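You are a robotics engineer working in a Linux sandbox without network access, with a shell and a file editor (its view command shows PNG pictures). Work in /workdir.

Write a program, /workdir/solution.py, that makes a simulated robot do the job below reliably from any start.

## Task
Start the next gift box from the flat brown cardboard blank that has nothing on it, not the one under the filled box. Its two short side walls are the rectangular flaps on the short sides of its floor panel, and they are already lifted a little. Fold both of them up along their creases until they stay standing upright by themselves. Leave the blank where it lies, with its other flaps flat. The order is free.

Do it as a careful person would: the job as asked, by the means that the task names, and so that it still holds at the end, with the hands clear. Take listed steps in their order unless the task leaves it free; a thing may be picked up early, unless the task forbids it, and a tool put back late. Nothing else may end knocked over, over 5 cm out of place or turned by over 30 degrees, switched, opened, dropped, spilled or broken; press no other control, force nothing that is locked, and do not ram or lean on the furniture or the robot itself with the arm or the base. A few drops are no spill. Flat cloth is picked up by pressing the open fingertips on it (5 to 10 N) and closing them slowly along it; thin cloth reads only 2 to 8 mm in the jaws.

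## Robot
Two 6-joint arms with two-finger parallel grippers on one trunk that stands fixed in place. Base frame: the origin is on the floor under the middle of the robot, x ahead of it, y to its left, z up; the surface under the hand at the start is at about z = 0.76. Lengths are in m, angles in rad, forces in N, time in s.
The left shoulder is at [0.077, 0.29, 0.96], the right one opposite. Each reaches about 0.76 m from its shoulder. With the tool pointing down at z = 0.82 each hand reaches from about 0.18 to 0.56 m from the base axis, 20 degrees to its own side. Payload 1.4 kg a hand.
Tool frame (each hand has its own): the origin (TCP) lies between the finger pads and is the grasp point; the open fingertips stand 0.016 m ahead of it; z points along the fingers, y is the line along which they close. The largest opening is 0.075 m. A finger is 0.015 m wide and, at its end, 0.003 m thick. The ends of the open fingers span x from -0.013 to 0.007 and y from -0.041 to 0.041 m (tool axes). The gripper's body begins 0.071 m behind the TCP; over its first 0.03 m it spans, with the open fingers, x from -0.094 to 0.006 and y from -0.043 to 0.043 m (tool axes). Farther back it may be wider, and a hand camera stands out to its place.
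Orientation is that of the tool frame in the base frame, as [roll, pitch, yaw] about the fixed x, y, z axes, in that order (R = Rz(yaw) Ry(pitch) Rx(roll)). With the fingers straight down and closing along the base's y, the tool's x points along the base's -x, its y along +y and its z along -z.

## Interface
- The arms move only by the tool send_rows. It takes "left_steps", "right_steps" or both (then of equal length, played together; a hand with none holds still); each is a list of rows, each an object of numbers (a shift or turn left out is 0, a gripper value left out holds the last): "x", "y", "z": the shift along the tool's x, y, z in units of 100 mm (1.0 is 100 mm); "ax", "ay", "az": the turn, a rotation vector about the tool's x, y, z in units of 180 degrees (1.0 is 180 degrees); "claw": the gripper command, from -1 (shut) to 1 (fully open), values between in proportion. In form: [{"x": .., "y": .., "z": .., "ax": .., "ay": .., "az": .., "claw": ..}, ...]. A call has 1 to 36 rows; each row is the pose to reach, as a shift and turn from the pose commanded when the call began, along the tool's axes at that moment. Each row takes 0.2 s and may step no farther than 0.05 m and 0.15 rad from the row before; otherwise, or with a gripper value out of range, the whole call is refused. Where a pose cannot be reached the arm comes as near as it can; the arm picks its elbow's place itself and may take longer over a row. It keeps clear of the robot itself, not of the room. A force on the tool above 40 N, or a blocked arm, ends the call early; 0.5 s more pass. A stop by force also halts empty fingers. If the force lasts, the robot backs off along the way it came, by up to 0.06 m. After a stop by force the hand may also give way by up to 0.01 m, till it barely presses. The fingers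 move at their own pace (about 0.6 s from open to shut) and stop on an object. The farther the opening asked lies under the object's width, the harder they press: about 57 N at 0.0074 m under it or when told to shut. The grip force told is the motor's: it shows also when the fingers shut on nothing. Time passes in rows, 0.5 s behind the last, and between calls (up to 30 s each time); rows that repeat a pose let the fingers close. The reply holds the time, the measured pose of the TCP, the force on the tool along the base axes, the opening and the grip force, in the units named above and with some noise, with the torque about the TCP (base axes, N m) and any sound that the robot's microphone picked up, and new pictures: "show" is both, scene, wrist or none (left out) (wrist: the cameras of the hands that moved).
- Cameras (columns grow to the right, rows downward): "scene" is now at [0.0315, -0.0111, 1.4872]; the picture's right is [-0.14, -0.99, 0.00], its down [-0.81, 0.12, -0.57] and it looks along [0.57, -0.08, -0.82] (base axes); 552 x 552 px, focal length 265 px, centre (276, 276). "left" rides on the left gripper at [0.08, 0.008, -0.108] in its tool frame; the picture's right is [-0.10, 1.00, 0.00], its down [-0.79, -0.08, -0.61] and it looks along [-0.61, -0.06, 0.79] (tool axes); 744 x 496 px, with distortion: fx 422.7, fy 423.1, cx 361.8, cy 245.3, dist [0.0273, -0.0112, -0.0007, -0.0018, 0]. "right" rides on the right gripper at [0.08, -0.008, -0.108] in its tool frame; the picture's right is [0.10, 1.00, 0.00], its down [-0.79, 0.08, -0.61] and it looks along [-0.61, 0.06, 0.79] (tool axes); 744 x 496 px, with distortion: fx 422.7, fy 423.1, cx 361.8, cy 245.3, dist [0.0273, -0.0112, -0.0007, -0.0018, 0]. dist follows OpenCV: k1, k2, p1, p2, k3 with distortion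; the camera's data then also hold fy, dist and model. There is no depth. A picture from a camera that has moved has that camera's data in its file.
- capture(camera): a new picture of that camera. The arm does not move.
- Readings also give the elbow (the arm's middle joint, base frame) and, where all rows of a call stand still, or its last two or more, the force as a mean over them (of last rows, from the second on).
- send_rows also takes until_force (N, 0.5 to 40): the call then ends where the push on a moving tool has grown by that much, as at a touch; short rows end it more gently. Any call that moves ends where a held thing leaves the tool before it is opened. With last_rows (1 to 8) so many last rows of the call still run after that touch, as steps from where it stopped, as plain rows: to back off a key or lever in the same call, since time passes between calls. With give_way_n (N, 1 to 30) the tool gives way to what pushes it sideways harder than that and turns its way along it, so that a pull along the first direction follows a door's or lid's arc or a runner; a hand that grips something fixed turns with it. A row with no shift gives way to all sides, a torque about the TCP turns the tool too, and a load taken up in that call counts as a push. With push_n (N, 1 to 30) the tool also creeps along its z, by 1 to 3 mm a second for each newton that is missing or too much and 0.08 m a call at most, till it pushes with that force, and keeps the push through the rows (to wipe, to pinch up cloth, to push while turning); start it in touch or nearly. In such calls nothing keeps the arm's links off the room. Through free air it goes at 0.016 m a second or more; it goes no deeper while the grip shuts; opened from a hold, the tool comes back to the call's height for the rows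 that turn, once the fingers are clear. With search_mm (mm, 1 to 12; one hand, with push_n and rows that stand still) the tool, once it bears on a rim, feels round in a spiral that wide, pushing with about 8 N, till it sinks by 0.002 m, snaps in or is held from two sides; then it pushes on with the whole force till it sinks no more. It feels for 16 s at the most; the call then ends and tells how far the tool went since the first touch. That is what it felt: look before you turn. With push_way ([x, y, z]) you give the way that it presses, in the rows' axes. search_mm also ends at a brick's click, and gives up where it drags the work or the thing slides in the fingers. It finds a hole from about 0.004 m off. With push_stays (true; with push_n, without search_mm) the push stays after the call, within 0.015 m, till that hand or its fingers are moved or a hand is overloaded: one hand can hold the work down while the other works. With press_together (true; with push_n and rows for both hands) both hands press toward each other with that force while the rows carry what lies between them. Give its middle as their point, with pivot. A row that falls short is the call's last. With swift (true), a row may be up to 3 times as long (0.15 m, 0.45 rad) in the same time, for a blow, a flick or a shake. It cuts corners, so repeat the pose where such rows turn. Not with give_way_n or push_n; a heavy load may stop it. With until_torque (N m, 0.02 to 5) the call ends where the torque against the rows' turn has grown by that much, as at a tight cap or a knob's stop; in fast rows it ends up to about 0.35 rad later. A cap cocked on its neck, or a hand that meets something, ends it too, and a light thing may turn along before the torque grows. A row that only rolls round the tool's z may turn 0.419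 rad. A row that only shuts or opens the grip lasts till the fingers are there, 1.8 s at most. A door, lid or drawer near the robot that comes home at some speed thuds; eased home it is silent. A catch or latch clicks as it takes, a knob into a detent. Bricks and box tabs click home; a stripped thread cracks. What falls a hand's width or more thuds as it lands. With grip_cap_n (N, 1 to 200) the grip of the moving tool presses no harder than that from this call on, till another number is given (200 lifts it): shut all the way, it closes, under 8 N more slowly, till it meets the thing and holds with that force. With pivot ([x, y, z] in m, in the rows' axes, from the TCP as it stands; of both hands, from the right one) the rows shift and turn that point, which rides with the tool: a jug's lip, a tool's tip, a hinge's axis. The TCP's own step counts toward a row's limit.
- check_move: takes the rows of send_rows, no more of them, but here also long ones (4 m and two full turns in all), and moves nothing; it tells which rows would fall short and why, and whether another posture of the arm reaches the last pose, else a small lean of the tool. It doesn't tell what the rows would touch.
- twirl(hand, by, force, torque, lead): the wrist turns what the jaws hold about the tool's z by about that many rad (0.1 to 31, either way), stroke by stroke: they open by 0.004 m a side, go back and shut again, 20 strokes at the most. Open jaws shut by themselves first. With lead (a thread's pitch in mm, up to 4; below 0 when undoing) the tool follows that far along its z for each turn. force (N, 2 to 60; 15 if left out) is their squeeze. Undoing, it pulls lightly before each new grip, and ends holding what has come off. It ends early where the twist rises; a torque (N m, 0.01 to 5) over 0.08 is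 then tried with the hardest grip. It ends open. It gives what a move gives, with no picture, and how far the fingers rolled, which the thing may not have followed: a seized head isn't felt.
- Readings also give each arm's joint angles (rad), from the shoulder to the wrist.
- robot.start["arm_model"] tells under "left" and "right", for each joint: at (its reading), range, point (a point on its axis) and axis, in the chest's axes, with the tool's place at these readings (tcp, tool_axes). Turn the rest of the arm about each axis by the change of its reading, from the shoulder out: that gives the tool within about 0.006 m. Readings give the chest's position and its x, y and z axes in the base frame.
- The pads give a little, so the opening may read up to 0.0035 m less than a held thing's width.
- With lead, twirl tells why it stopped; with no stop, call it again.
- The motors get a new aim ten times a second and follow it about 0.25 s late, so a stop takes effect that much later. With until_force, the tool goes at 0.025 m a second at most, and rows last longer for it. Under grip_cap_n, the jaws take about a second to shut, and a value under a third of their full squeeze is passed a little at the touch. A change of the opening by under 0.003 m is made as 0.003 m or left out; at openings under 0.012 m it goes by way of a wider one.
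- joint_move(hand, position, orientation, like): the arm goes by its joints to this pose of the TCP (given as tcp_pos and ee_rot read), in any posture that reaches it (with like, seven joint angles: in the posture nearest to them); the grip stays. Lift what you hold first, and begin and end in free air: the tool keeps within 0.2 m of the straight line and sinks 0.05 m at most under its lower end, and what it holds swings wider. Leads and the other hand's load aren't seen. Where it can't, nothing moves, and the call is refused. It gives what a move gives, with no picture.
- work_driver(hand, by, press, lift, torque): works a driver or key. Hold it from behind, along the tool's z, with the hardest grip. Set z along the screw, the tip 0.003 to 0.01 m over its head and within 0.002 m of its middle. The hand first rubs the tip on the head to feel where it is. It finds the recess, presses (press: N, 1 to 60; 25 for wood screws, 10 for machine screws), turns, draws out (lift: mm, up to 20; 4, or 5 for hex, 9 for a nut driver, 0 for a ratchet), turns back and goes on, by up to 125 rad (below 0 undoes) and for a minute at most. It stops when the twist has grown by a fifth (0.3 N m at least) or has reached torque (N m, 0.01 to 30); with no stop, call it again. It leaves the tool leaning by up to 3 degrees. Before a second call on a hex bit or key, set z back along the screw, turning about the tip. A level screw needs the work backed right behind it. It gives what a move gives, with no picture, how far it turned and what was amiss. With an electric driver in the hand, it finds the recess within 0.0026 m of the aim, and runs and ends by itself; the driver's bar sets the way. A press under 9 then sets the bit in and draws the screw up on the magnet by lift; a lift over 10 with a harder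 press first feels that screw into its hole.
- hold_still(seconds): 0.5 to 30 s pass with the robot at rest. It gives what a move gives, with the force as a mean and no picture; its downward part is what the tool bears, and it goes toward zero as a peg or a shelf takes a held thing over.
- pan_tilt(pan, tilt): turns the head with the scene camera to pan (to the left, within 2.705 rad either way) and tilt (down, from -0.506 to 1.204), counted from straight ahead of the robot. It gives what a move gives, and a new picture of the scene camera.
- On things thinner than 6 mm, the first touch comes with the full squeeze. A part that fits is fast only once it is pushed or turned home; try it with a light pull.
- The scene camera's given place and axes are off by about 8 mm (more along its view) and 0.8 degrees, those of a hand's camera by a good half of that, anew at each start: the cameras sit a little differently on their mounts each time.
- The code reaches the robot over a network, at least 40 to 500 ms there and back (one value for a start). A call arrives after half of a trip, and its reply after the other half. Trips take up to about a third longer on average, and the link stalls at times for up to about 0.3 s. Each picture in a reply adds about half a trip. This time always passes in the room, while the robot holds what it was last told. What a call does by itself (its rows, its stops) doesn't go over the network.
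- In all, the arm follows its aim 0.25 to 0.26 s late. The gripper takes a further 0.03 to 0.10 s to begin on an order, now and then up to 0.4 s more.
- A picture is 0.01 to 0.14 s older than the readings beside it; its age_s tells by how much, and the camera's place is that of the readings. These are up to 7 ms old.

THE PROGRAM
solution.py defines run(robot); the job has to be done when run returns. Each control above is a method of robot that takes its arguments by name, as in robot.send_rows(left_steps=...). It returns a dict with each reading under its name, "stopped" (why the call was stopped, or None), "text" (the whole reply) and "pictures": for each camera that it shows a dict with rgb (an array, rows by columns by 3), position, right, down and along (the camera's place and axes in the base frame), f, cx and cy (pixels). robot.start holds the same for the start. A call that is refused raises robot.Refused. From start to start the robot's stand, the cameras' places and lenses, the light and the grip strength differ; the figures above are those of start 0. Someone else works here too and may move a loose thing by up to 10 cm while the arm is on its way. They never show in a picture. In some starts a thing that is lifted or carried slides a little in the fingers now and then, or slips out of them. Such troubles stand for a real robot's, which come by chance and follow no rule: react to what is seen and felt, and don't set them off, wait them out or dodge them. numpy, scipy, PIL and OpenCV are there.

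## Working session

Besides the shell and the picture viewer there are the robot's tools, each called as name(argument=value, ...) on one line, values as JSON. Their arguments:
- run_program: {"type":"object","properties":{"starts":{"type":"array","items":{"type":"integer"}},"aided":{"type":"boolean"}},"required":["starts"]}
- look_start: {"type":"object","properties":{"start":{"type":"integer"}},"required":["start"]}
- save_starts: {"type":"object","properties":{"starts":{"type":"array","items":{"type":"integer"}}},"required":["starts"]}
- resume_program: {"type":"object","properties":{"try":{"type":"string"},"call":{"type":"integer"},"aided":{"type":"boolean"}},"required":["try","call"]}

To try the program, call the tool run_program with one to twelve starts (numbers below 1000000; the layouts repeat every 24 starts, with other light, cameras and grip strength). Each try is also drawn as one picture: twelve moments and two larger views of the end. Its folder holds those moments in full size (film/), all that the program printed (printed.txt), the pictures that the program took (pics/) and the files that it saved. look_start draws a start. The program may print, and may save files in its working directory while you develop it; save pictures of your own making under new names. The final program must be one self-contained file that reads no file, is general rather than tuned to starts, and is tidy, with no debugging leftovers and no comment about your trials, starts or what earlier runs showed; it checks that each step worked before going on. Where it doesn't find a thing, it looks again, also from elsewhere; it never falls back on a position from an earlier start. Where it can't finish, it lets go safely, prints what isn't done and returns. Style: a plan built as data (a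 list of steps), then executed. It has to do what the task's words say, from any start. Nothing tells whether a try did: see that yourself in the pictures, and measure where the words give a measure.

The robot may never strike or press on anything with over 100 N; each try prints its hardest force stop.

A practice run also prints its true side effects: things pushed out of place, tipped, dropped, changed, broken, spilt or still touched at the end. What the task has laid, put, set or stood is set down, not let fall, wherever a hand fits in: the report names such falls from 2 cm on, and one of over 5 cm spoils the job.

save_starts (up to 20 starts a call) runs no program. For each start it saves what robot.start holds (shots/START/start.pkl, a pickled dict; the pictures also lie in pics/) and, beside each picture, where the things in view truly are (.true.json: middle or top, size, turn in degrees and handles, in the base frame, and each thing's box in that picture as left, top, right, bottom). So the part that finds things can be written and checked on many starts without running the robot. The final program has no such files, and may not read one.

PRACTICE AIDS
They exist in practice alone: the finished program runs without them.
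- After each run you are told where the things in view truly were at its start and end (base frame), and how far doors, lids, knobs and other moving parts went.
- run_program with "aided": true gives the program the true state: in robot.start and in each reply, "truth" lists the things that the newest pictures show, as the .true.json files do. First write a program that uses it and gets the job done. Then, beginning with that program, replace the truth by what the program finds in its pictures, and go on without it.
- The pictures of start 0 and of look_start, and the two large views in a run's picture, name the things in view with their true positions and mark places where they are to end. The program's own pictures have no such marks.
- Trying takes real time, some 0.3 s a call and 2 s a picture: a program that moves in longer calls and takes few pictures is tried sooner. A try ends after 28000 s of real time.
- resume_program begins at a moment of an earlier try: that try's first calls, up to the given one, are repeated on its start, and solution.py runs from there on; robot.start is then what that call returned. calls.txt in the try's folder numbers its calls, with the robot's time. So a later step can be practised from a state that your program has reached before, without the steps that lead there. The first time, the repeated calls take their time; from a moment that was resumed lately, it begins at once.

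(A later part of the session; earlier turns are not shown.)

```bash
cd /workdir/runs/003_start0; ls . pics film; head -c 9000 printed.txt
```

```text
.:
calls.txt
film
film.png
log.pkl
pics
printed.txt
solution.py

film:
00_0s.png
01_3s.png
02_3s.png
03_7s.png
04_15s.png
05_15s.png
06_20s.png
07_20s.png
08_26s.png
09_32s.png
10_32s.png
11_32s.png

pics:
000_left.json
000_left.png
000_right.json
000_right.png
000_scene.json
000_scene.png
002_scene.json
002_scene.png
003_left.json
003_left.png
003_right.json
003_right.png
003_scene.json
003_scene.png
005_left.json
005_left.png
006_right.json
006_right.png
008_left.json
008_left.png
011_left.json
011_left.png
013_right.json
013_right.png
015_right.json
015_right.png
016_right.json
016_right.png
020_left.json
020_left.png
021_left.json
021_left.png
022_left.json
022_left.png
[{'name': 'lower blank left wall', 'centre': [0.42, 0.061, 0.776], 'moves': 'turns', 'axis': [0.71, 0.71, 0.0], 'pivot': [0.439, 0.042, 0.761], 'now': 30.0, 'shut_open': [90.0, 0.0]}, {'name': 'lower blank right wall', 'centre': [0.584, -0.103, 0.776], 'moves': 'turns', 'axis': [-0.71, -0.71, 0.0], 
[park] t=1.8 stop=None
    l p=[0.2853 0.3053 1.0275] dp(mm)=[  5.3 -54.7 -22.5] dR=[0.6 0.5 0.2] F=[-1.4, -0.8, -2.1] q=[-0.014, 0.01, 0.0, 1.627, 1.513, 1.581, -0.012]
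    r p=[ 0.2917 -0.2857  1.0343] dp(mm)=[ 11.7  74.3 -15.7] dR=[-0.4 -0.5 -0.1] F=[3.9, 0.3, 1.7] q=[0.056, 0.026, 0.0, 1.581, 1.527, 1.578, 0.059]
    truth [('left wall', 30.0), ('right wall', 30.0), ('flat box blank', ([0.502, -0.021, 0.761], -45.0, 0))]
time: 1.8
left_tcp_pos: [0.2853, 0.3053, 1.0275]
left_ee_rot: [3.131, -0.008, -3.138]
left_force: [-1.4, -0.8, -2.1]
left_wrist_torque: [0.04, -0.04, 0.06]
left_finger_gap: 0.075
left_gripper_force: 0.1
left_joint angles: [-0.014, 0.01, 0.0, 1.627, 1.513, 1.581, -0.012]
left_elbow: [0.083, 0.3001, 1.2238]
right_tcp_pos: [0.2917, -0.2857, 1.0343]
right_ee_rot: [-3.135, 0.009, 3.14]
right_force: [3.9, 0.3, 1.7]
right_wrist_torque: [-0.06, -0.06, -0.05]
right_finger_gap: 0.075
right_gripper_force: 0.0
right_joint angles: [0.056, 0.026, 0.0, 1.581, 1.527, 1.578, 0.059]
right_elbow: [0.087, -0.2981, 1.224]
right hand out of reach, approached as far as the arm can: row 6 (row 6: joint 4 at its end (1 is at the shoulder); short by 0.02 m and 0.0 rad)
left joints allow a turn about the tool's z of: [1.92, -1.92]
right joints allow a turn about the tool's z of: [1.396, -1.571]
chest position: [-0.0001, 0.0001, 0.9599]
chest axes: [[1.0, 0.0, 0.0], [0.0, 1.0, 0.0], [0.0, 0.0, 1.0]]
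head pan, tilt: [-0.143, 0.958]
[pan] t=3.1 stop=None
    l p=[0.2854 0.3053 1.0276] dp(mm)=[  5.4 -54.7 -22.4] dR=[0.6 0.5 0.2] F=[1.0, 0.0, -1.4] q=[-0.014, 0.01, 0.0, 1.627, 1.513, 1.581, -0.01]
    r p=[ 0.2917 -0.2857  1.0343] dp(mm)=[ 11.7  74.3 -15.7] dR=[-0.4 -0.5 -0.1] F=[3.0, 0.5, 1.7] q=[0.056, 0.026, 0.0, 1.581, 1.525, 1.578, 0.059]
    truth [('left wall', 30.0), ('right wall', 30.0), ('flat box blank', ([0.502, -0.021, 0.761], -45.0, 0))]
time: 3.1
left_tcp_pos: [0.2854, 0.3053, 1.0276]
left_ee_rot: [3.131, -0.008, -3.138]
left_force: [1.0, 0.0, -1.4]
left_wrist_torque: [0.04, -0.08, 0.05]
left_finger_gap: 0.075
left_gripper_force: 0.1
left_joint angles: [-0.014, 0.01, 0.0, 1.627, 1.513, 1.581, -0.01]
left_elbow: [0.083, 0.3001, 1.2238]
right_tcp_pos: [0.2917, -0.2857, 1.0343]
right_ee_rot: [-3.135, 0.009, 3.14]
right_force: [3.0, 0.5, 1.7]
right_wrist_torque: [-0.06, -0.05, -0.04]
right_finger_gap: 0.075
right_gripper_force: 0.1
right_joint angles: [0.056, 0.026, 0.0, 1.581, 1.525, 1.578, 0.059]
right_elbow: [0.087, -0.2981, 1.224]
chest position: [-0.0001, 0.0001, 0.9599]
chest axes: [[1.0, 0.0, 0.0], [0.0, 1.0, 0.0], [0.0, 0.0, 1.0]]
head pan, tilt: [0.002, 1.0]
[look] t=6.8 stop=None
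    l p=[0.3539 0.0548 0.9299] dp(mm)=[  3.9 -45.2 -20.1] dR=[1.3 0.3 1.4] F=[-3.6, 3.8, -1.5] q=[0.607, 0.26, 0.0, 1.742, 0.833, 1.169, -0.874]
    r p=[ 0.3558 -0.0548  0.9682] dp(mm)=[  5.8  65.2 -11.8] dR=[-0.9  0.1 -0.1] F=[-4.3, -6.1, -2.6] q=[0.63, 0.611, 0.0, 1.073, 1.47, 1.583, 0.632]
    truth [('left wall', 30.0), ('right wall', 30.0), ('flat box blank', ([0.502, -0.021, 0.761], -45.0, 0))]
[shut] t=9.0 stop=None
    l p=[0.3544 0.051  0.93  ] dp(mm)=[  4.4 -49.  -20. ] dR=[0.8 0.2 0.9] F=[-3.3, 3.1, -1.2] q=[0.613, 0.264, 0.0, 1.738, 0.826, 1.164, -0.876]
    r p=[ 0.3569 -0.0481  0.9679] dp(mm)=[  6.9  71.9 -12.1] dR=[-0.2 -0.4  0.2] F=[-4.5, -3.8, -0.9] q=[0.639, 0.618, 0.0, 1.061, 1.459, 1.578, 0.635]
    truth [('left wall', 30.0), ('right wall', 30.0), ('flat box blank', ([0.502, -0.021, 0.761], -45.0, 0))]
    truth [('left wall', 30.0), ('right wall', 30.0), ('flat box blank', ([0.502, -0.021, 0.761], -45.0, 0))]
    truth [('left wall', 30.0), ('right wall', 30.0), ('flat box blank', ([0.502, -0.021, 0.761], -45.0, 0))]
[turn] t=10.9 stop=None
    l p=[0.3544 0.0508 0.9301] dp(mm)=[  4.4 -49.2 -19.9] dR=[0.8 0.2 0.9] F=[-3.1, 2.7, -0.9] q=[0.613, 0.264, 0.0, 1.738, 0.826, 1.164, -0.876]
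    r p=[ 0.3581 -0.0472  0.9675] dp(mm)=[  8.1  72.8 -12.5] dR=[  0.5  -0.5 -72. ] F=[-4.9, -4.4, -2.8] q=[0.667, 0.651, 0.0, 1.009, 1.471, 1.578, 0.353]
    truth [('left wall', 30.0), ('right wall', 30.0), ('flat box blank', ([0.502, -0.021, 0.761], -45.0, 0))]
    truth [('left wall', 30.0), ('right wall', 30.0), ('flat box blank', ([0.502, -0.021, 0.761], -45.0, 0))]
[turn] t=14.7 stop=None
    l p=[0.3545 0.0505 0.9302] dp(mm)=[  4.5 -49.5 -19.8] dR=[0.8 0.1 0.8] F=[-3.7, 1.8, 0.3] q=[0.613, 0.264, 0.0, 1.737, 0.826, 1.164, -0.876]
    r p=[ 0.3596 -0.0451  0.9623] dp(mm)=[  9.6  74.9 -17.7] dR=[ -0.2  -0.  -32.6] F=[2.9, 1.9, 1.6] q=[0.602, 0.401, 0.0, 1.412, 1.332, 1.574, 1.957]
    truth [('left wall', 30.0), ('right wall', 30.0), ('flat box blank', ([0.502, -0.021, 0.761], -45.0, 0))]
    truth [('left wall', 30.0), ('right wall', 30.0), ('flat box blank', ([0.502, -0.021, 0.761], -45.0, 0))]
[park] t=18.2 stop=None
    l p=[0.2898 0.2856 1.023 ] dp(mm)=[  9.8 -74.4 -27. ] dR=[-1.9 -1.6 -6.9] F=[-4.6, 0.2, -3.2] q=[0.051, -0.005, 0.0, 1.656, 1.464, 1.538, -0.07]
    r p=[ 0.1972 -0.1854  1.0238] dp(mm)=[-82.8 174.6 -26.2] dR=[  0.2  -0.7 -39.1] F=[2.1, 1.6, 1.8] q=[0.475, -0.297, 0.0, 1.901, 1.529, 1.576, 1.157]
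    truth [('left wall', 30.0), ('right wall', 30.0), ('flat box blank', ([0.502, -0.021, 0.761], -45.0, 0))]
[view] t=20.0 stop=None
    l p=[0.2899 0.2858 1.0231] dp(mm)=[  9.9 -74.2 -26.9] dR=[-1.9 -1.6 -6.9] F=[-2.2, -0.5, -2.1] q=[0.051, -0.005, 0.0, 1.655, 1.464, 1.538, -0.07]
    r p=[ 0.3319 -0.1283  1.0234] dp(mm)=[-88.1 -28.3 -26.6] dR=[  0.7  -0.8 -61.4] F=[-6.3, -3.0, -4.3] q=[0.471, 0.312, 0.0, 1.286, 1.525, 1.574, 0.759]
    truth [('left wall', 30.0), ('right wall', 30.0), ('flat box blank', ([0.502, -0.021, 0.761], -45.0, 0))]
[view] t=21.7 stop=None
    l p=[0.2899 0.2858 1.0231] dp(mm)=[  9.9 -74.2 -26.9] dR=[-1.9 -1.6 -6.9] F=[-2.4, -0.9, -1.9] q=[0.051, -0.005, 0.0, 1.655, 1.464, 1.538, -0.07]
    r p=[ 0.3892 -0.142   0.9285] dp(mm)=[-70.8 -82.  -21.5] dR=[  1.2  -1.3 -61.3] F=[-0.5, 0.8, 0.7] q=[0.375, 0.476, 0.0, 1.433, 1.204, 1.576, 0.66]
    truth [('left wall', 30.0), ('right wall', 30.0), ('flat box blank', ([0.502, -0.021, 0.761], -45.0, 0))]
[view] t=23.2 stop=None
    l p=[0.29   0.2858 1.0232] dp(mm)=[ 10.  -74.2 -26.8] dR=[-1.8 -1.7 -6.9] F=[-1.4, -0.6, -2.1] q=[0.051, -0.005, 0.0, 1.655, 1.464, 1.538, -0.07]
    r p=[ 0.3648 -0.1798  0.8512] dp(mm)=[-115.2  -79.8  -28.8] dR=[  0.2  -0.6 -61.4] F=[3.6, 1.1, -0.7] q=[0.304, 0.442, 0.0, 1.806, 0.885, 1.576, 0.59]
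    truth [('left wall', 30.0), ('right wall', 30.0), ('flat box blank', ([0.502, -0.021, 0.761], -45.0, 0))]
right hand would fall short: row 1 (row 1: joint 4 at its end (1 is at the shoulder); short by 0.02 m and 0.0 rad; no clear posture reaches the last pose from here; it does with the tool turned by [0.244, -0.07, 0.0] rad about the base axes)
[park] t=26.3 stop=None
    l p=[0.2901 0.2858 1.0232] dp(mm)=[ 10.1 -74.2 -26.8] dR=[-1.8 -1.7 -6.9] F=[-2.2, -0.3, -1.1] q=[0.051, -0.005, 0.0, 1.655, 1.464, 1.538, -0.07]
    r p=[ 0.0947 -0.14    0.9865] dp(mm)=[-185.3  220.   -63.5] dR=[  0.   -0.2 -53.2] F=[1.8, -1.7, -2.4] q=[1.121, -0.518, 0.0, 2.18, 1.48, 1.574, 2.049]
    truth [('left wall', 30.0), ('right wall', 30.0)]
[view] t=28.1 stop=None
    l p=[0.3405 0.1473 1.0286] dp(mm)=[-59.5  27.3 -21.4] dR=[-2.6 -1.6 14. ] F=[-5.0, 1.8, -2.9] q=[0.494, 0.335, 0.0, 1.23, 1.527, 1.55, -0.047]
    r p=[ 0.0948 -0.14    0.9866] dp(mm)=[-185.2  220.   -63.4] dR=[  0.   -0.2 -53.2] F=[1.0, 0.0, -1.7] q=[1.121, -0.518, 0.0, 2.18, 1.48, 1.574, 2.049]
    truth [('left wall', 30.0), ('right wall', 30.0), ('flat box blank', ([0.502, -0.021, 0.761], -45.0, 0))]
[view] t=30.0 stop=None
    l p=[0.4098 0.1172 0.933 ] dp(mm)=[-50.2  37.2 -17. ] dR=[-2.4 -1.4 13.8] F=[-5.1, 1.4, -1.7] q=[0.48, 0.63, 0.0, 1.176, 1.292, 1.552, -0.065]
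    r p=[ 0.0948 -0.1399  0.9867] dp(mm)=[-185.2  220.1  -63.3] dR=[  0.1  -0.3 -53.2] F=[0.5, -0.2, -2.6] q=[1.121, -0.518, 0.0, 2.18, 1.48, 1.574, 2.049]
    truth [('left wall', 30.0), ('right wall', 30.0), ('flat box blank', ([0.502, -0.021, 0.761], -45.0, 0))]
[view] t=31.5 stop=None
    l p=[0.4071 0.0719 0.8677] dp(mm)=[-32.9  31.9 -12.3] dR=[-3.  -2.  13.4] F=[-3.6, 2.0, 1.1] q=[0.571, 0.735, 0.0, 1.258, 1.089, 1.553, 0.019]
    r p=[ 0.0948 -0.1399  0.9868] dp(mm)=[-185.2  220.1  -63.2] dR=[  0.1  -0.3 -53.2] F=[0.5, 0.4, -1.9] q=[1.121, -0.518, 0.0, 2.18, 1.48, 1.574, 2.049]
    truth [('left wall', 30.0), ('right wall', 30.0), ('flat box blank', ([0.502, -0.021, 0.761], -45.0, 0))]
```

View /workdir/runs/003_start0/film.png

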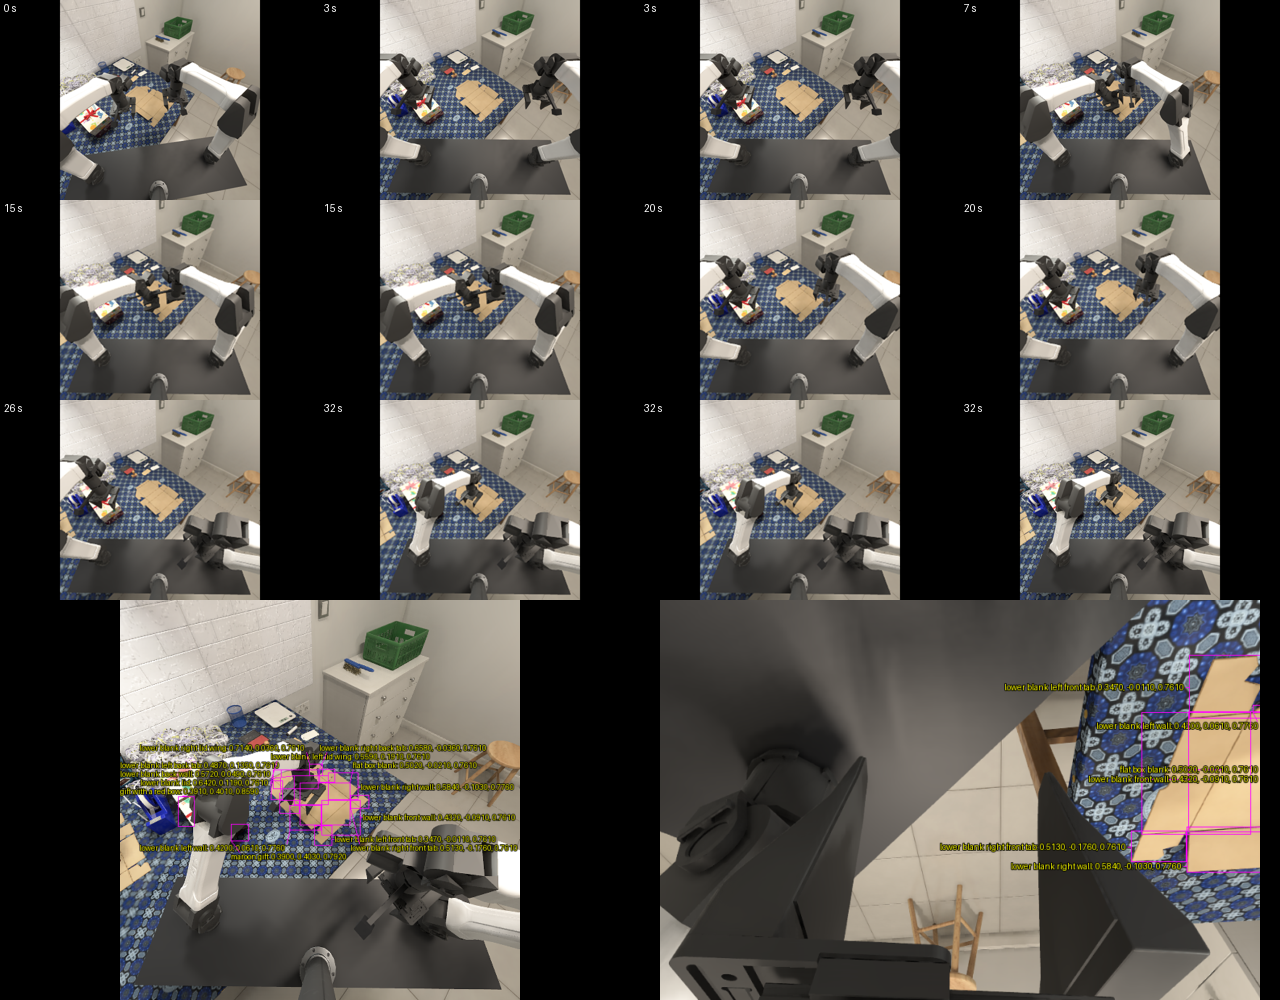

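```bash
cd /workdir/runs/003_start0; cat calls.txt | cut -c1-200 | head -30; python3 -c "
import cv2,numpy as np
a=[cv2.imread('pics/'+n+'.png') for n in ['003_left','005_left','006_right','011_left']]
cv2.imwrite('/workdir/dev/v.png',np.vstack([np.hstack(a[:2]),np.hstack(a[2:])]))
"
```

```text
1 1.8 s send_rows
2 3.1 s pan_tilt
3 6.8 s send_rows
4 9.0 s send_rows
5 9.2 s capture
6 9.3 s capture
7 10.9 s send_rows
8 11.0 s capture
9 14.7 s send_rows
10 14.8 s capture
11 18.2 s send_rows
12 20.0 s send_rows
13 21.7 s send_rows
14 23.2 s send_rows
15 23.4 s check_move
16 26.3 s send_rows
17 28.1 s send_rows
18 30.0 s send_rows
19 31.5 s send_rows
```

View /workdir/dev/v.png

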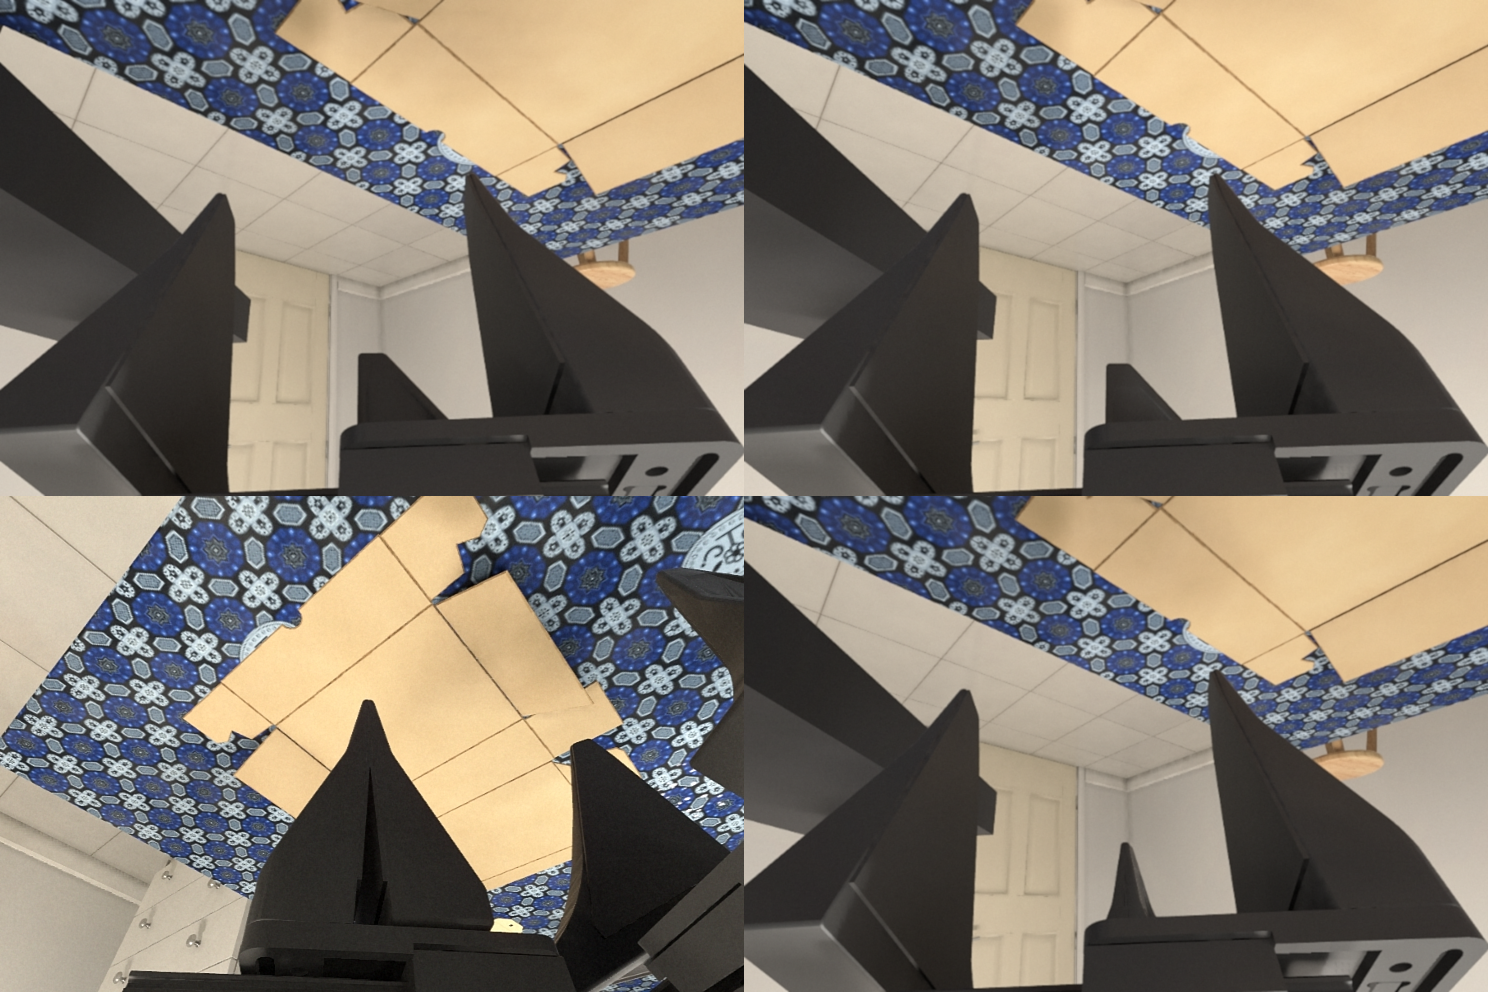

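```bash
cd /workdir; cat > dev/lib0.py <<'E'
import numpy as np, pickle, cv2
from scipy.spatial.transform import Rotation as Rot
np.set_printoptions(precision=4,suppress=True,linewidth=200)
Z=np.array([0,0,1.])
def unit(a):
    a=np.array(a,float); return a/np.linalg.norm(a)
def rotm(v): return cv2.Rodrigues(np.array(v,float))[0]
def rotv(R): return Rot.from_matrix(R).as_rotvec()
def tool(z,xhint):
    z=unit(z); x=np.array(xhint,float); x=unit(x-z*(x@z))
    return np.c_[x,np.cross(z,x),z]
def rd(r,side):
    return np.array(r[side+'_tcp_pos']),Rot.from_euler('xyz',r[side+'_ee_rot']).as_matrix()
IDX=[0,1,3,4,5,6]
class Kin:
    def __init__(s,st,side):
        m=st['arm_model'][side]
        s.at=np.array(m['at'])[IDX]; s.lo,s.hi=np.array(m['range'])[IDX].T
        c=np.array(st['chest position']); C=np.array(st['chest axes']).T
        s.pt=np.array(m['point'])[IDX]@C.T+c; s.ax=np.array([unit(a) for a in np.array(m['axis'])[IDX]@C.T])
        s.tcp=C@np.array(m['tcp'])+c; s.R=Rot.from_matrix(C@np.array(m['tool_axes']).T).as_matrix()
    def fk(s,q,full=False):
        R=np.eye(3); t=np.zeros(3); L=[];A=[]
        for i in range(6):
            L.append(R@s.pt[i]+t); A.append(R@s.ax[i])
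            r=rotm(s.ax[i]*(q[i]-s.at[i]))
            t=t+R@(s.pt[i]-r@s.pt[i]); R=R@r
        p=R@s.tcp+t
        return (p,R@s.R,np.array(L),np.array(A)) if full else (p,R@s.R)
    def ik(s,p,R,q0=None,margin=0.05):
        q=np.array(s.at if q0 is None else q0,float)
        for it in range(60):
            a,B,L,A=s.fk(q,True)
            e=np.r_[p-a,0.2*rotv(R@B.T)]
            if np.linalg.norm(e)<2e-4: return q
            J=np.vstack([np.cross(A,a-L).T,0.2*A.T])
            dq=np.linalg.solve(J.T@J+1e-5*np.eye(6),J.T@e)
            q=np.clip(q+dq*min(1,0.4/np.abs(dq).max()),s.lo+margin,s.hi-margin)
        return None
class Rig:
    def __init__(s,robot):
        s.robot=robot; s.last=robot.start; s.cmd={k:rd(robot.start,k) for k in ('left','right')}; s.log=[]
        s.kin={k:Kin(robot.start,k) for k in ('left','right')}
    def q(s,k): return np.array(s.last[k+'_joint angles'])[IDX]
    def note(s,tag,r,sides=('left','right')):
        s.last=r; s.log.append((tag,dict(s.cmd),r))
        out=f"[{tag}] t={r['time']:.1f} stop={r['stopped']}"
        for k in sides:
            p,R=rd(r,k)
            out+=f" | {k[0]} p={p} dp={np.round((p-s.cmd[k][0])*1e3,1)} dR={np.round(np.degrees(rotv(R@s.cmd[k][1].T)),1)} F={r[k+'_force']}"
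        print(out)
        for l in r['text'].split('\n'):
            if ':' not in l or any(w in l for w in ('short','sound','stop','push')): print('    !!',l)
        if r.get('pictures') and r.get('truth'): s.tr(r)
    def tr(s,r):
        print('    truth',[(a['name'].replace('lower blank ',''),a.get('now',(a['centre'],a.get('yaw'),a.get('tilt')))) for a in r['truth'] if 'blank' in a['name'] and (a.get('now',1)!=0)])
    def rows(s,side,poses,claw):
        p0,R0=s.cmd[side]; out=[]
        for p,R in poses:
            d=R0.T@(p-p0)*10; a=rotv(R0.T@R)/np.pi
            row=dict(x=d[0],y=d[1],z=d[2],ax=a[0],ay=a[1],az=a[2])
            if claw is not None: row['claw']=claw
            out.append({k:float(v) for k,v in row.items()})
        return out
    def line(s,a,b,n):
        rv=rotv(a[1].T@b[1])
        return [(a[0]+(b[0]-a[0])*t,a[1]@rotm(rv*t)) for t in np.arange(1,n+1)/n]
    def go(s,tag,step=0.03,claw={},hold=2,kw={},**goal):
        n=1
        for k,(p,R) in goal.items():
            assert s.kin[k].ik(p,R,s.q(k)) is not None,(tag,k,'unreachable')
            n=max(n,int(np.ceil(np.linalg.norm(p-s.cmd[k][0])/step)),int(np.ceil(np.linalg.norm(rotv(s.cmd[k][1].T@R))/0.12)))
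        return s.path(tag,{k:s.line(s.cmd[k],g,n)+[g]*hold for k,g in goal.items()},claw,kw)
    def goj(s,tag,claw={},hold=2,kw={},**goal):
        Q={}
        for k,(p,R) in goal.items():
            a=s.kin[k].ik(*s.cmd[k],s.q(k),margin=0); b=s.kin[k].ik(p,R,s.q(k))
            assert b is not None,(tag,k,'unreachable')
            Q[k]=(a,b)
        for n in range(1,100):
            P={k:[s.kin[k].fk(a+(b-a)*t) for t in np.arange(n+1)/n] for k,(a,b) in Q.items()}
            if all(np.linalg.norm(x[0]-y[0])<0.035 and np.linalg.norm(rotv(x[1].T@y[1]))<0.13 for v in P.values() for x,y in zip(v,v[1:])): break
        return s.path(tag,{k:v[1:]+[v[-1]]*hold for k,v in P.items()},claw,kw)
    def path(s,tag,P,claw={},kw={}):
        n=len(next(iter(P.values())))
        for i in range(0,n,36):
            args={k+'_steps':s.rows(k,v[i:i+36],claw.get(k)) for k,v in P.items()}
            k2=dict(kw)
            if i+36<n: k2.pop('show',None)
            r=s.robot.send_rows(**args,**k2)
            for k,v in P.items(): s.cmd[k]=v[i:i+36][-1]
            bad=r['stopped'] or 'short by' in r['text']
            if bad: break
        s.note(tag,r,list(P))
        if bad:
            for k in P: s.cmd[k]=rd(r,k)
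        return r
    def cap(s,c):
        r=s.robot.capture(camera=c); s.log.append(('cap '+c,dict(s.cmd),r)); s.last=r
        if r.get('truth'): s.tr(r)
        return r
    def save(s):
        pickle.dump(s.log,open('log.pkl','wb'))
def tilted(tilt,az,yaw):
    t,a,y=np.radians([tilt,az,yaw])
    z=np.array([np.sin(t)*np.cos(a),np.sin(t)*np.sin(a),-np.cos(t)])
    return rotm(np.array([np.sin(a),-np.cos(a),0])*t)@tool([0,0,-1],[-np.cos(y),-np.sin(y),0])
E
cat > dev/e2.py <<'E'
def run(robot):
    g=Rig(robot); A=np.array
    try:
        g.goj('park',left=(A([0.30,0.33,1.02]),tilted(20,0,0)),right=(A([0.30,-0.33,1.02]),tilted(20,0,0)),claw=dict(right=-1))
        r=robot.pan_tilt(pan=0.0,tilt=1.0); g.note('pan',r)
        g.goj('look',left=(A([0.35,0.12,0.99]),tilted(65,-90,-90)),right=(A([0.35,-0.12,0.86]),tilted(0,0,0))); g.cap('left'); g.cap('right')
        g.goj('look',right=(A([0.35,-0.15,0.86]),tilted(0,0,90))); g.cap('left')
        g.goj('look',right=(A([0.35,-0.10,0.86]),tilted(0,0,-60))); g.cap('left')
        g.goj('look',left=(A([0.35,0.12,1.05]),tilted(65,-90,-90)),right=(A([0.35,-0.12,0.86]),tilted(0,0,0))); g.cap('left')
        g.goj('park',left=(A([0.30,0.33,1.02]),tilted(20,0,0)),right=(A([0.30,-0.33,1.02]),tilted(20,0,0)),claw=dict(right=1))
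        for p in ([0.47,-0.05,1.00],[0.50,-0.02,0.92],[0.50,-0.04,0.84]):
            g.goj('view',right=(A(p),tilted(15,30,45)),kw=dict(show='wrist'))
        g.goj('park',right=(A([0.30,-0.33,1.02]),tilted(20,0,0)))
        for p in ([0.52,0.0,1.00],[0.56,0.06,0.95],[0.47,0.03,0.86]):
            g.goj('view',left=(A(p),tilted(20,-30,-45)),kw=dict(show='wrist'))
    finally: g.save()
E
cat dev/lib0.py dev/e2.py > solution.py
cat > dev/t.py <<'E'
exec(open('dev/lib0.py').read())
st=pickle.load(open('shots/0/start.pkl','rb')); A=np.array
L,R=Kin(st,'left'),Kin(st,'right')
print(L.ik(A([0.30,0.33,1.02]),tilted(20,0,0)),L.ik(A([0.35,0.12,0.99]),tilted(65,-90,-90)),L.ik(A([0.35,0.12,1.05]),tilted(65,-90,-90)))
print(R.ik(A([0.35,-0.15,0.86]),tilted(0,0,90)),R.ik(A([0.35,-0.10,0.86]),tilted(0,0,-60)))
for p in ([0.47,-0.05,1.00],[0.50,-0.02,0.92],[0.50,-0.04,0.84]): print(R.ik(A(p),tilted(15,30,45)))
for p in ([0.52,0.0,1.00],[0.56,0.06,0.95],[0.47,0.03,0.86]): print(L.ik(A(p),tilted(20,-30,-45)))
E
python3 dev/t.py
```

```text
[-0.1317 -0.2549  1.8844  1.1659  1.5257 -0.1242] [ 0.1642  0.0125  2.0139  0.7789  0.4642 -1.1979] [ 0.1642 -0.0092  1.7961  1.0184  0.4641 -1.1979]
[ 0.5888  0.385   1.8523  0.9043  1.5706 -0.9815] [0.4781 0.3941 1.8391 0.9083 1.5707 1.5258]
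None
None
[ 0.5555  0.9783  0.9289  0.9726  1.579  -0.2305]
None
None
[ 0.6088  0.7638  1.2476  0.7824  1.5998 -0.182 ]
```

```bash
cd /workdir; sed -i 's/(\[0.47,-0.05,1.00\],\[0.50,-0.02,0.92\],\[0.50,-0.04,0.84\])/([0.45,-0.07,1.00],[0.50,-0.02,0.92],[0.50,-0.04,0.84])/; s/tilted(15,30,45)/tilted(25,30,45)/; s/(\[0.52,0.0,1.00\],\[0.56,0.06,0.95\],\[0.47,0.03,0.86\])/([0.50,0.08,1.00],[0.54,0.10,0.93],[0.47,0.03,0.86])/; s/tilted(20,-30,-45)/tilted(27,-30,-45)/' dev/e2.py dev/t.py; python3 dev/t.py; cat dev/lib0.py dev/e2.py > solution.py
```

```text
[-0.1317 -0.2549  1.8844  1.1659  1.5257 -0.1242] [ 0.1642  0.0125  2.0139  0.7789  0.4642 -1.1979] [ 0.1642 -0.0092  1.7961  1.0184  0.4641 -1.1979]
[ 0.5888  0.385   1.8523  0.9043  1.5706 -0.9815] [0.4781 0.3941 1.8391 0.9083 1.5707 1.5258]
[ 0.5599  0.4762  1.1704  1.0588  1.5861 -0.2281]
[ 0.5921  0.7871  0.9862  0.9329  1.5998 -0.199 ]
[ 0.5575  0.7832  1.3142  0.6081  1.5852 -0.2306]
[ 0.4842  0.6299  0.9404  1.1005  1.5527 -0.2972]
[ 0.4087  0.7294  1.0549  0.8888  1.5185 -0.3646]
[ 0.6126  0.6527  1.4649  0.554   1.6109 -0.1826]
```

run_program(starts=[0])

```text
start 0: the program crashed; ended at 8 s after 5 calls; force stops 0; side effects: none; picture: runs/004_start0/film.png
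truly, at the start (base frame, m): lower blank left wall middle [0.42, 0.061, 0.776], turned to 30.0 degrees (shut 90.0, open 0.0); lower blank right wall middle [0.584, -0.103, 0.776], turned to 30.0 degrees (shut 90.0, open 0.0); lower blank left front tab middle [0.347, -0.011, 0.761], turned to 0.0 degrees (shut 90.0, open 0.0); lower blank left back tab middle [0.487, 0.135, 0.761], turned to 0.0 degrees (shut 90.0, open 0.0); lower blank front wall middle [0.432, -0.091, 0.761], turned to 0.0 degrees (shut 90.0, open 0.0); gift with a red bow middle [0.391, 0.401, 0.859], turned -44.0 degrees; lower blank right front tab middle [0.513, -0.176, 0.761], turned to -0.0 degrees (shut 90.0, open 0.0); maroon gift middle [0.39, 0.403, 0.792], turned -45.0 degrees; flat box blank middle [0.502, -0.021, 0.761], turned -45.0 degrees; lower blank left lid wing middle [0.559, 0.191, 0.761], turned to 0.0 degrees (shut 90.0, open 0.0); lower blank back wall middle [0.572, 0.049, 0.761], turned to 0.0 degrees (shut 90.0, open 0.0); lower blank lid middle [0.642, 0.119, 0.761], turned to -0.0 degrees (shut 90.0, open 0.0); lower blank right back tab middle [0.658, -0.036, 0.761], turned to 0.0 degrees (shut 90.0, open 0.0); lower blank tuck flap middle [0.698, 0.176, 0.761], turned to -0.0 degrees (shut 90.0, open 0.0)
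truly, at the end (base frame, m): lower blank left wall middle [0.42, 0.061, 0.776], turned to 30.0 degrees (shut 90.0, open 0.0); lower blank right wall middle [0.584, -0.103, 0.776], turned to 30.0 degrees (shut 90.0, open 0.0); lower blank front wall middle [0.432, -0.091, 0.761], turned to 0.0 degrees (shut 90.0, open 0.0); lower blank left front tab middle [0.347, -0.011, 0.761], turned to 0.0 degrees (shut 90.0, open 0.0); lower blank right front tab middle [0.513, -0.176, 0.761], turned to -0.0 degrees (shut 90.0, open 0.0); flat box blank middle [0.502, -0.021, 0.761], turned -45.0 degrees; lower blank left back tab middle [0.487, 0.135, 0.761], turned to 0.0 degrees (shut 90.0, open 0.0); lower blank back wall middle [0.572, 0.049, 0.761], turned to 0.0 degrees (shut 90.0, open 0.0); gift with a red bow middle [0.391, 0.401, 0.859], turned -44.0 degrees; lower blank left lid wing middle [0.559, 0.191, 0.761], turned to 0.0 degrees (shut 90.0, open 0.0); lower blank right back tab middle [0.658, -0.036, 0.761], turned to 0.0 degrees (shut 90.0, open 0.0); maroon gift middle [0.39, 0.403, 0.792], turned -45.0 degrees; lower blank lid middle [0.642, 0.119, 0.761], turned to -0.0 degrees (shut 90.0, open 0.0); lower blank right lid wing middle [0.714, 0.036, 0.761], turned to 0.0 degrees (shut 90.0, open 0.0); lower blank tuck flap middle [0.698, 0.176, 0.761], turned to -0.0 degrees (shut 90.0, open 0.0)
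truly, parts that move: lower blank left wall turns from 90 (shut) to 0 (open) degrees: 30 at the start, 30 to 30 on the way, 30 at the end; lower blank right wall turns from 90 (shut) to 0 (open) degrees: 30 at the start, 30 to 30 on the way, 30 at the end; lower blank left front tab turns from 90 (shut) to 0 (open) degrees: 0 at the start, 0 to 0 on the way, 0 at the end; lower blank left back tab turns from 90 (shut) to 0 (open) degrees: 0 at the start, 0 to 0 on the way, 0 at the end; lower blank front wall turns from 90 (shut) to 0 (open) degrees: 0 at the start, 0 to 0 on the way, 0 at the end; lower blank right front tab turns from 90 (shut) to 0 (open) degrees: -0 at the start, -0 to -0 on the way, -0 at the end; lower blank left lid wing turns from 90 (shut) to 0 (open) degrees: 0 at the start, 0 to 0 on the way, 0 at the end; lower blank back wall turns from 90 (shut) to 0 (open) degrees: 0 at the start, 0 to 0 on the way, 0 at the end
[park] t=2.4 stop=None | l p=[0.2999 0.3302 1.0204] dp=[-0.1  0.2  0.4] dR=[0.4 0.2 0.3] F=[0.8, -1.3, 1.3] | r p=[ 0.3006 -0.3303  1.0199] dp=[ 0.6 -0.3 -0.1] dR=[ 0.   0.3 -0.2] F=[4.2, -1.4, 4.0]
[pan] t=3.6 stop=None | l p=[0.2999 0.3302 1.0203] dp=[-0.1  0.2  0.3] dR=[0.4 0.3 0.3] F=[1.7, -1.0, 0.9] | r p=[ 0.3002 -0.3304  1.0194] dp=[ 0.2 -0.4 -0.6] dR=[ 0.   0.4 -0.2] F=[2.6, 0.0, 0.6]
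[look] t=7.6 stop=None | l p=[0.3494 0.1221 0.9901] dp=[-0.6  2.1  0.1] dR=[0.5 0.  0.4] F=[-2.2, 0.4, -1.8] | r p=[ 0.3476 -0.1218  0.8627] dp=[-2.3 -1.8  2.7] dR=[0.5 0.2 0.3] F=[-3.3, -1.8, -0.1]
Traceback (most recent call last):
  File "solution.py", line 114, in run
    g.goj('look',right=(A([0.35,-0.15,0.86]),tilted(0,0,90))); g.cap('left')
    ~~~~~^^^^^^^^^^^^^^^^^^^^^^^^^^^^^^^^^^^^^^^^^^^^^^^^^^^^
  File "solution.py", line 77, in goj
    a=s.kin[k].ik(*s.cmd[k],s.q(k),margin=0); b=s.kin[k].ik(p,R,s.q(k))
                            ~~~^^^
  File "solution.py", line 44, in q
    def q(s,k): return np.array(s.last[k+'_joint angles'])[IDX]
                                ~~~~~~^^^^^^^^^^^^^^^^^^^
KeyError: 'right_joint angles'
```

```bash
cd /workdir; sed -i "s/dict(s.cmd),r)); s.last=r/dict(s.cmd),r))/" dev/lib0.py; cat dev/lib0.py dev/e2.py > solution.py
```

```text
(no output)
```

run_program(starts=[0], aided=true)

```text
start 0: the program ran to its end; ended at 42 s after 19 calls; force stops 0; side effects: none; picture: runs/005_start0/film.png
truly, at the start (base frame, m): lower blank left wall middle [0.42, 0.061, 0.776], turned to 30.0 degrees (shut 90.0, open 0.0); lower blank right wall middle [0.584, -0.103, 0.776], turned to 30.0 degrees (shut 90.0, open 0.0); lower blank left front tab middle [0.347, -0.011, 0.761], turned to 0.0 degrees (shut 90.0, open 0.0); lower blank left back tab middle [0.487, 0.135, 0.761], turned to 0.0 degrees (shut 90.0, open 0.0); lower blank front wall middle [0.432, -0.091, 0.761], turned to 0.0 degrees (shut 90.0, open 0.0); gift with a red bow middle [0.391, 0.401, 0.859], turned -44.0 degrees; lower blank right front tab middle [0.513, -0.176, 0.761], turned to -0.0 degrees (shut 90.0, open 0.0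); maroon gift middle [0.39, 0.403, 0.792], turned -45.0 degrees; flat box blank middle [0.502, -0.021, 0.761], turned -45.0 degrees; lower blank left lid wing middle [0.559, 0.191, 0.761], turned to 0.0 degrees (shut 90.0, open 0.0); lower blank back wall middle [0.572, 0.049, 0.761], turned to 0.0 degrees (shut 90.0, open 0.0); lower blank lid middle [0.642, 0.119, 0.761], turned to -0.0 degrees (shut 90.0, open 0.0); lower blank right back tab middle [0.658, -0.036, 0.761], turned to 0.0 degrees (shut 90.0, open 0.0); lower blank tuck flap middle [0.698, 0.176, 0.761], turned to -0.0 degrees (shut 90.0, open 0.0)
truly, at the end (base frame, m): lower blank left wall middle [0.42, 0.061, 0.776], turned to 30.0 degrees (shut 90.0, open 0.0); lower blank right wall middle [0.584, -0.103, 0.776], turned to 30.0 degrees (shut 90.0, open 0.0); flat box blank middle [0.502, -0.021, 0.761], turned -45.0 degrees; lower blank left back tab middle [0.487, 0.135, 0.761], turned to 0.0 degrees (shut 90.0, open 0.0); lower blank back wall middle [0.572, 0.049, 0.761], turned to 0.0 degrees (shut 90.0, open 0.0); lower blank left front tab middle [0.347, -0.011, 0.761], turned to 0.0 degrees (shut 90.0, open 0.0); lower blank front wall middle [0.432, -0.091, 0.761], turned to 0.0 degrees (shut 90.0, open 0.0); lower blank left lid wing middle [0.559, 0.191, 0.761], turned to 0.0 degrees (shut 90.0, open 0.0); lower blank lid middle [0.642, 0.119, 0.761], turned to -0.0 degrees (shut 90.0, open 0.0); lower blank right back tab middle [0.658, -0.036, 0.761], turned to 0.0 degrees (shut 90.0, open 0.0); lower blank right front tab middle [0.513, -0.176, 0.761], turned to -0.0 degrees (shut 90.0, open 0.0); lower blank right lid wing middle [0.714, 0.036, 0.761], turned to 0.0 degrees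 (shut 90.0, open 0.0); lower blank tuck flap middle [0.698, 0.176, 0.761], turned to -0.0 degrees (shut 90.0, open 0.0); gift with a red bow middle [0.391, 0.401, 0.859], turned -44.0 degrees; maroon gift middle [0.39, 0.403, 0.792], turned -45.0 degrees; rubber stamp middle [0.81, 0.273, 0.797], turned -53.0 degrees
truly, parts that move: lower blank left wall turns from 90 (shut) to 0 (open) degrees: 30 at the start, 30 to 30 on the way, 30 at the end; lower blank right wall turns from 90 (shut) to 0 (open) degrees: 30 at the start, 30 to 30 on the way, 30 at the end; lower blank left front tab turns from 90 (shut) to 0 (open) degrees: 0 at the start, 0 to 0 on the way, 0 at the end; lower blank left back tab turns from 90 (shut) to 0 (open) degrees: 0 at the start, 0 to 0 on the way, 0 at the end; lower blank front wall turns from 90 (shut) to 0 (open) degrees: 0 at the start, 0 to 0 on the way, 0 at the end; lower blank right front tab turns from 90 (shut) to 0 (open) degrees: -0 at the start, -0 to -0 on the way, -0 at the end; lower blank left lid wing turns from 90 (shut) to 0 (open) degrees: 0 at the start, 0 to 0 on the way, 0 at the end; lower blank back wall turns from 90 (shut) to 0 (open) degrees: 0 at the start, 0 to 0 on the way, 0 at the end
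l', 30.0), ('right wall', 30.0), ('flat box blank', ([0.502, -0.021, 0.761], -45.0, 0))]
[look] t=11.7 stop=None | r p=[ 0.3504 -0.1512  0.857 ] dp=[ 0.4 -1.2 -3. ] dR=[-0.2  0.1 -0.3] F=[2.8, 1.7, -0.7]
    truth [('left wall', 30.0), ('right wall', 30.0), ('flat box blank', ([0.502, -0.021, 0.761], -45.0, 0))]
[look] t=17.1 stop=None | r p=[ 0.348  -0.1     0.8599] dp=[-2.   0.  -0.1] dR=[-0.2  0.1  0.4] F=[-2.3, -1.1, -0.5]
    truth [('left wall', 30.0), ('right wall', 30.0), ('flat box blank', ([0.502, -0.021, 0.761], -45.0, 0))]
[look] t=20.2 stop=None | l p=[0.3514 0.1211 1.0435] dp=[ 1.4  1.1 -6.4] dR=[0.7 0.5 0.4] F=[0.6, 0.3, -1.9] | r p=[ 0.3499 -0.1214  0.8606] dp=[-0.1 -1.4  0.6] dR=[ 0.  -0.1 -0.4] F=[-2.6, -2.5, 0.0]
    truth [('left wall', 30.0), ('right wall', 30.0), ('flat box blank', ([0.502, -0.021, 0.761], -45.0, 0))]
[park] t=24.2 stop=None | l p=[0.3035 0.3288 1.0204] dp=[ 3.5 -1.2  0.4] dR=[-0.1 -0.1 -0.5] F=[2.3, 0.0, 1.5] | r p=[ 0.3027 -0.3295  1.0203] dp=[2.7 0.4 0.4] dR=[-0.3 -0.2 -0.3] F=[3.2, 0.8, 3.1]
[view] t=27.5 stop=None | r p=[ 0.4462 -0.072   1.0014] dp=[-3.8 -2.   1.4] dR=[ 0.5  0.4 -0.2] F=[-4.9, -2.4, -1.9]
    truth [('left wall', 30.0), ('right wall', 30.0), ('flat box blank', ([0.502, -0.021, 0.761], -45.0, 0))]
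[view] t=29.4 stop=None | r p=[ 0.4977 -0.0226  0.922 ] dp=[-2.3 -2.6  2. ] dR=[0.2 0.4 0.3] F=[-5.8, -4.5, -1.7]
    truth [('left wall', 30.0), ('right wall', 30.0), ('flat box blank', ([0.502, -0.021, 0.761], -45.0, 0))]
[view] t=31.1 stop=None | r p=[ 0.5013 -0.037   0.8459] dp=[1.3 3.  5.9] dR=[ 0.4 -0.6 -0.2] F=[0.3, 1.2, 1.5]
    truth [('left wall', 30.0), ('right wall', 30.0), ('flat box blank', ([0.502, -0.021, 0.761], -45.0, 0))]
[park] t=35.1 stop=None | r p=[ 0.3021 -0.3296  1.02  ] dp=[2.1 0.3 0.1] dR=[-0.3 -0.1  0.3] F=[2.8, 0.8, 1.8]
[view] t=38.3 stop=None | l p=[0.496  0.0808 1.0025] dp=[-4.   0.8  2.5] dR=[-0.3  0.1  0.4] F=[-5.9, 2.5, -3.6]
    truth [('left wall', 30.0), ('right wall', 30.0), ('flat box blank', ([0.502, -0.021, 0.761], -45.0, 0))]
[view] t=40.0 stop=None | l p=[0.5396 0.0998 0.9367] dp=[-0.4 -0.2  6.7] dR=[ 0.2 -0.6  0.3] F=[-2.3, 0.8, 0.4]
    truth [('left wall', 30.0), ('right wall', 30.0), ('flat box blank', ([0.502, -0.021, 0.761], -45.0, 0))]
[view] t=42.0 stop=None | l p=[0.4692 0.03   0.8529] dp=[-0.8 -0.  -7.1] dR=[ 0.4  0.9 -0.5] F=[4.9, -3.2, 0.1]
    truth [('left wall', 30.0), ('right wall', 30.0), ('flat box blank', ([0.502, -0.021, 0.761], -45.0, 0))]
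```

```bash
cd /workdir/runs/005_start0; ls pics/*.png | tr '\n' ' '; python3 -c "
import cv2,numpy as np,glob
f=sorted(x for x in glob.glob('pics/*.png') if 'scene' not in x and '000' not in x)
a=[cv2.imread(n) for n in f]
G=lambda x:(255*(x/255.)**0.6).astype('uint8')
cv2.imwrite('/workdir/dev/v.png',G(np.vstack([np.hstack([a[0],a[2]]),np.hstack([a[3],a[4]])])))
cv2.imwrite('/workdir/dev/v2.png',np.vstack([np.hstack([a[5],a[8]]),np.hstack([a[6],a[9]]),np.hstack([a[7],a[10]])]))
"
```

```text
pics/000_left.png pics/000_right.png pics/000_scene.png pics/002_scene.png pics/004_left.png pics/005_right.png pics/008_left.png pics/011_left.png pics/013_left.png pics/016_right.png pics/017_right.png pics/019_right.png pics/022_left.png pics/023_left.png pics/024_left.png 
```

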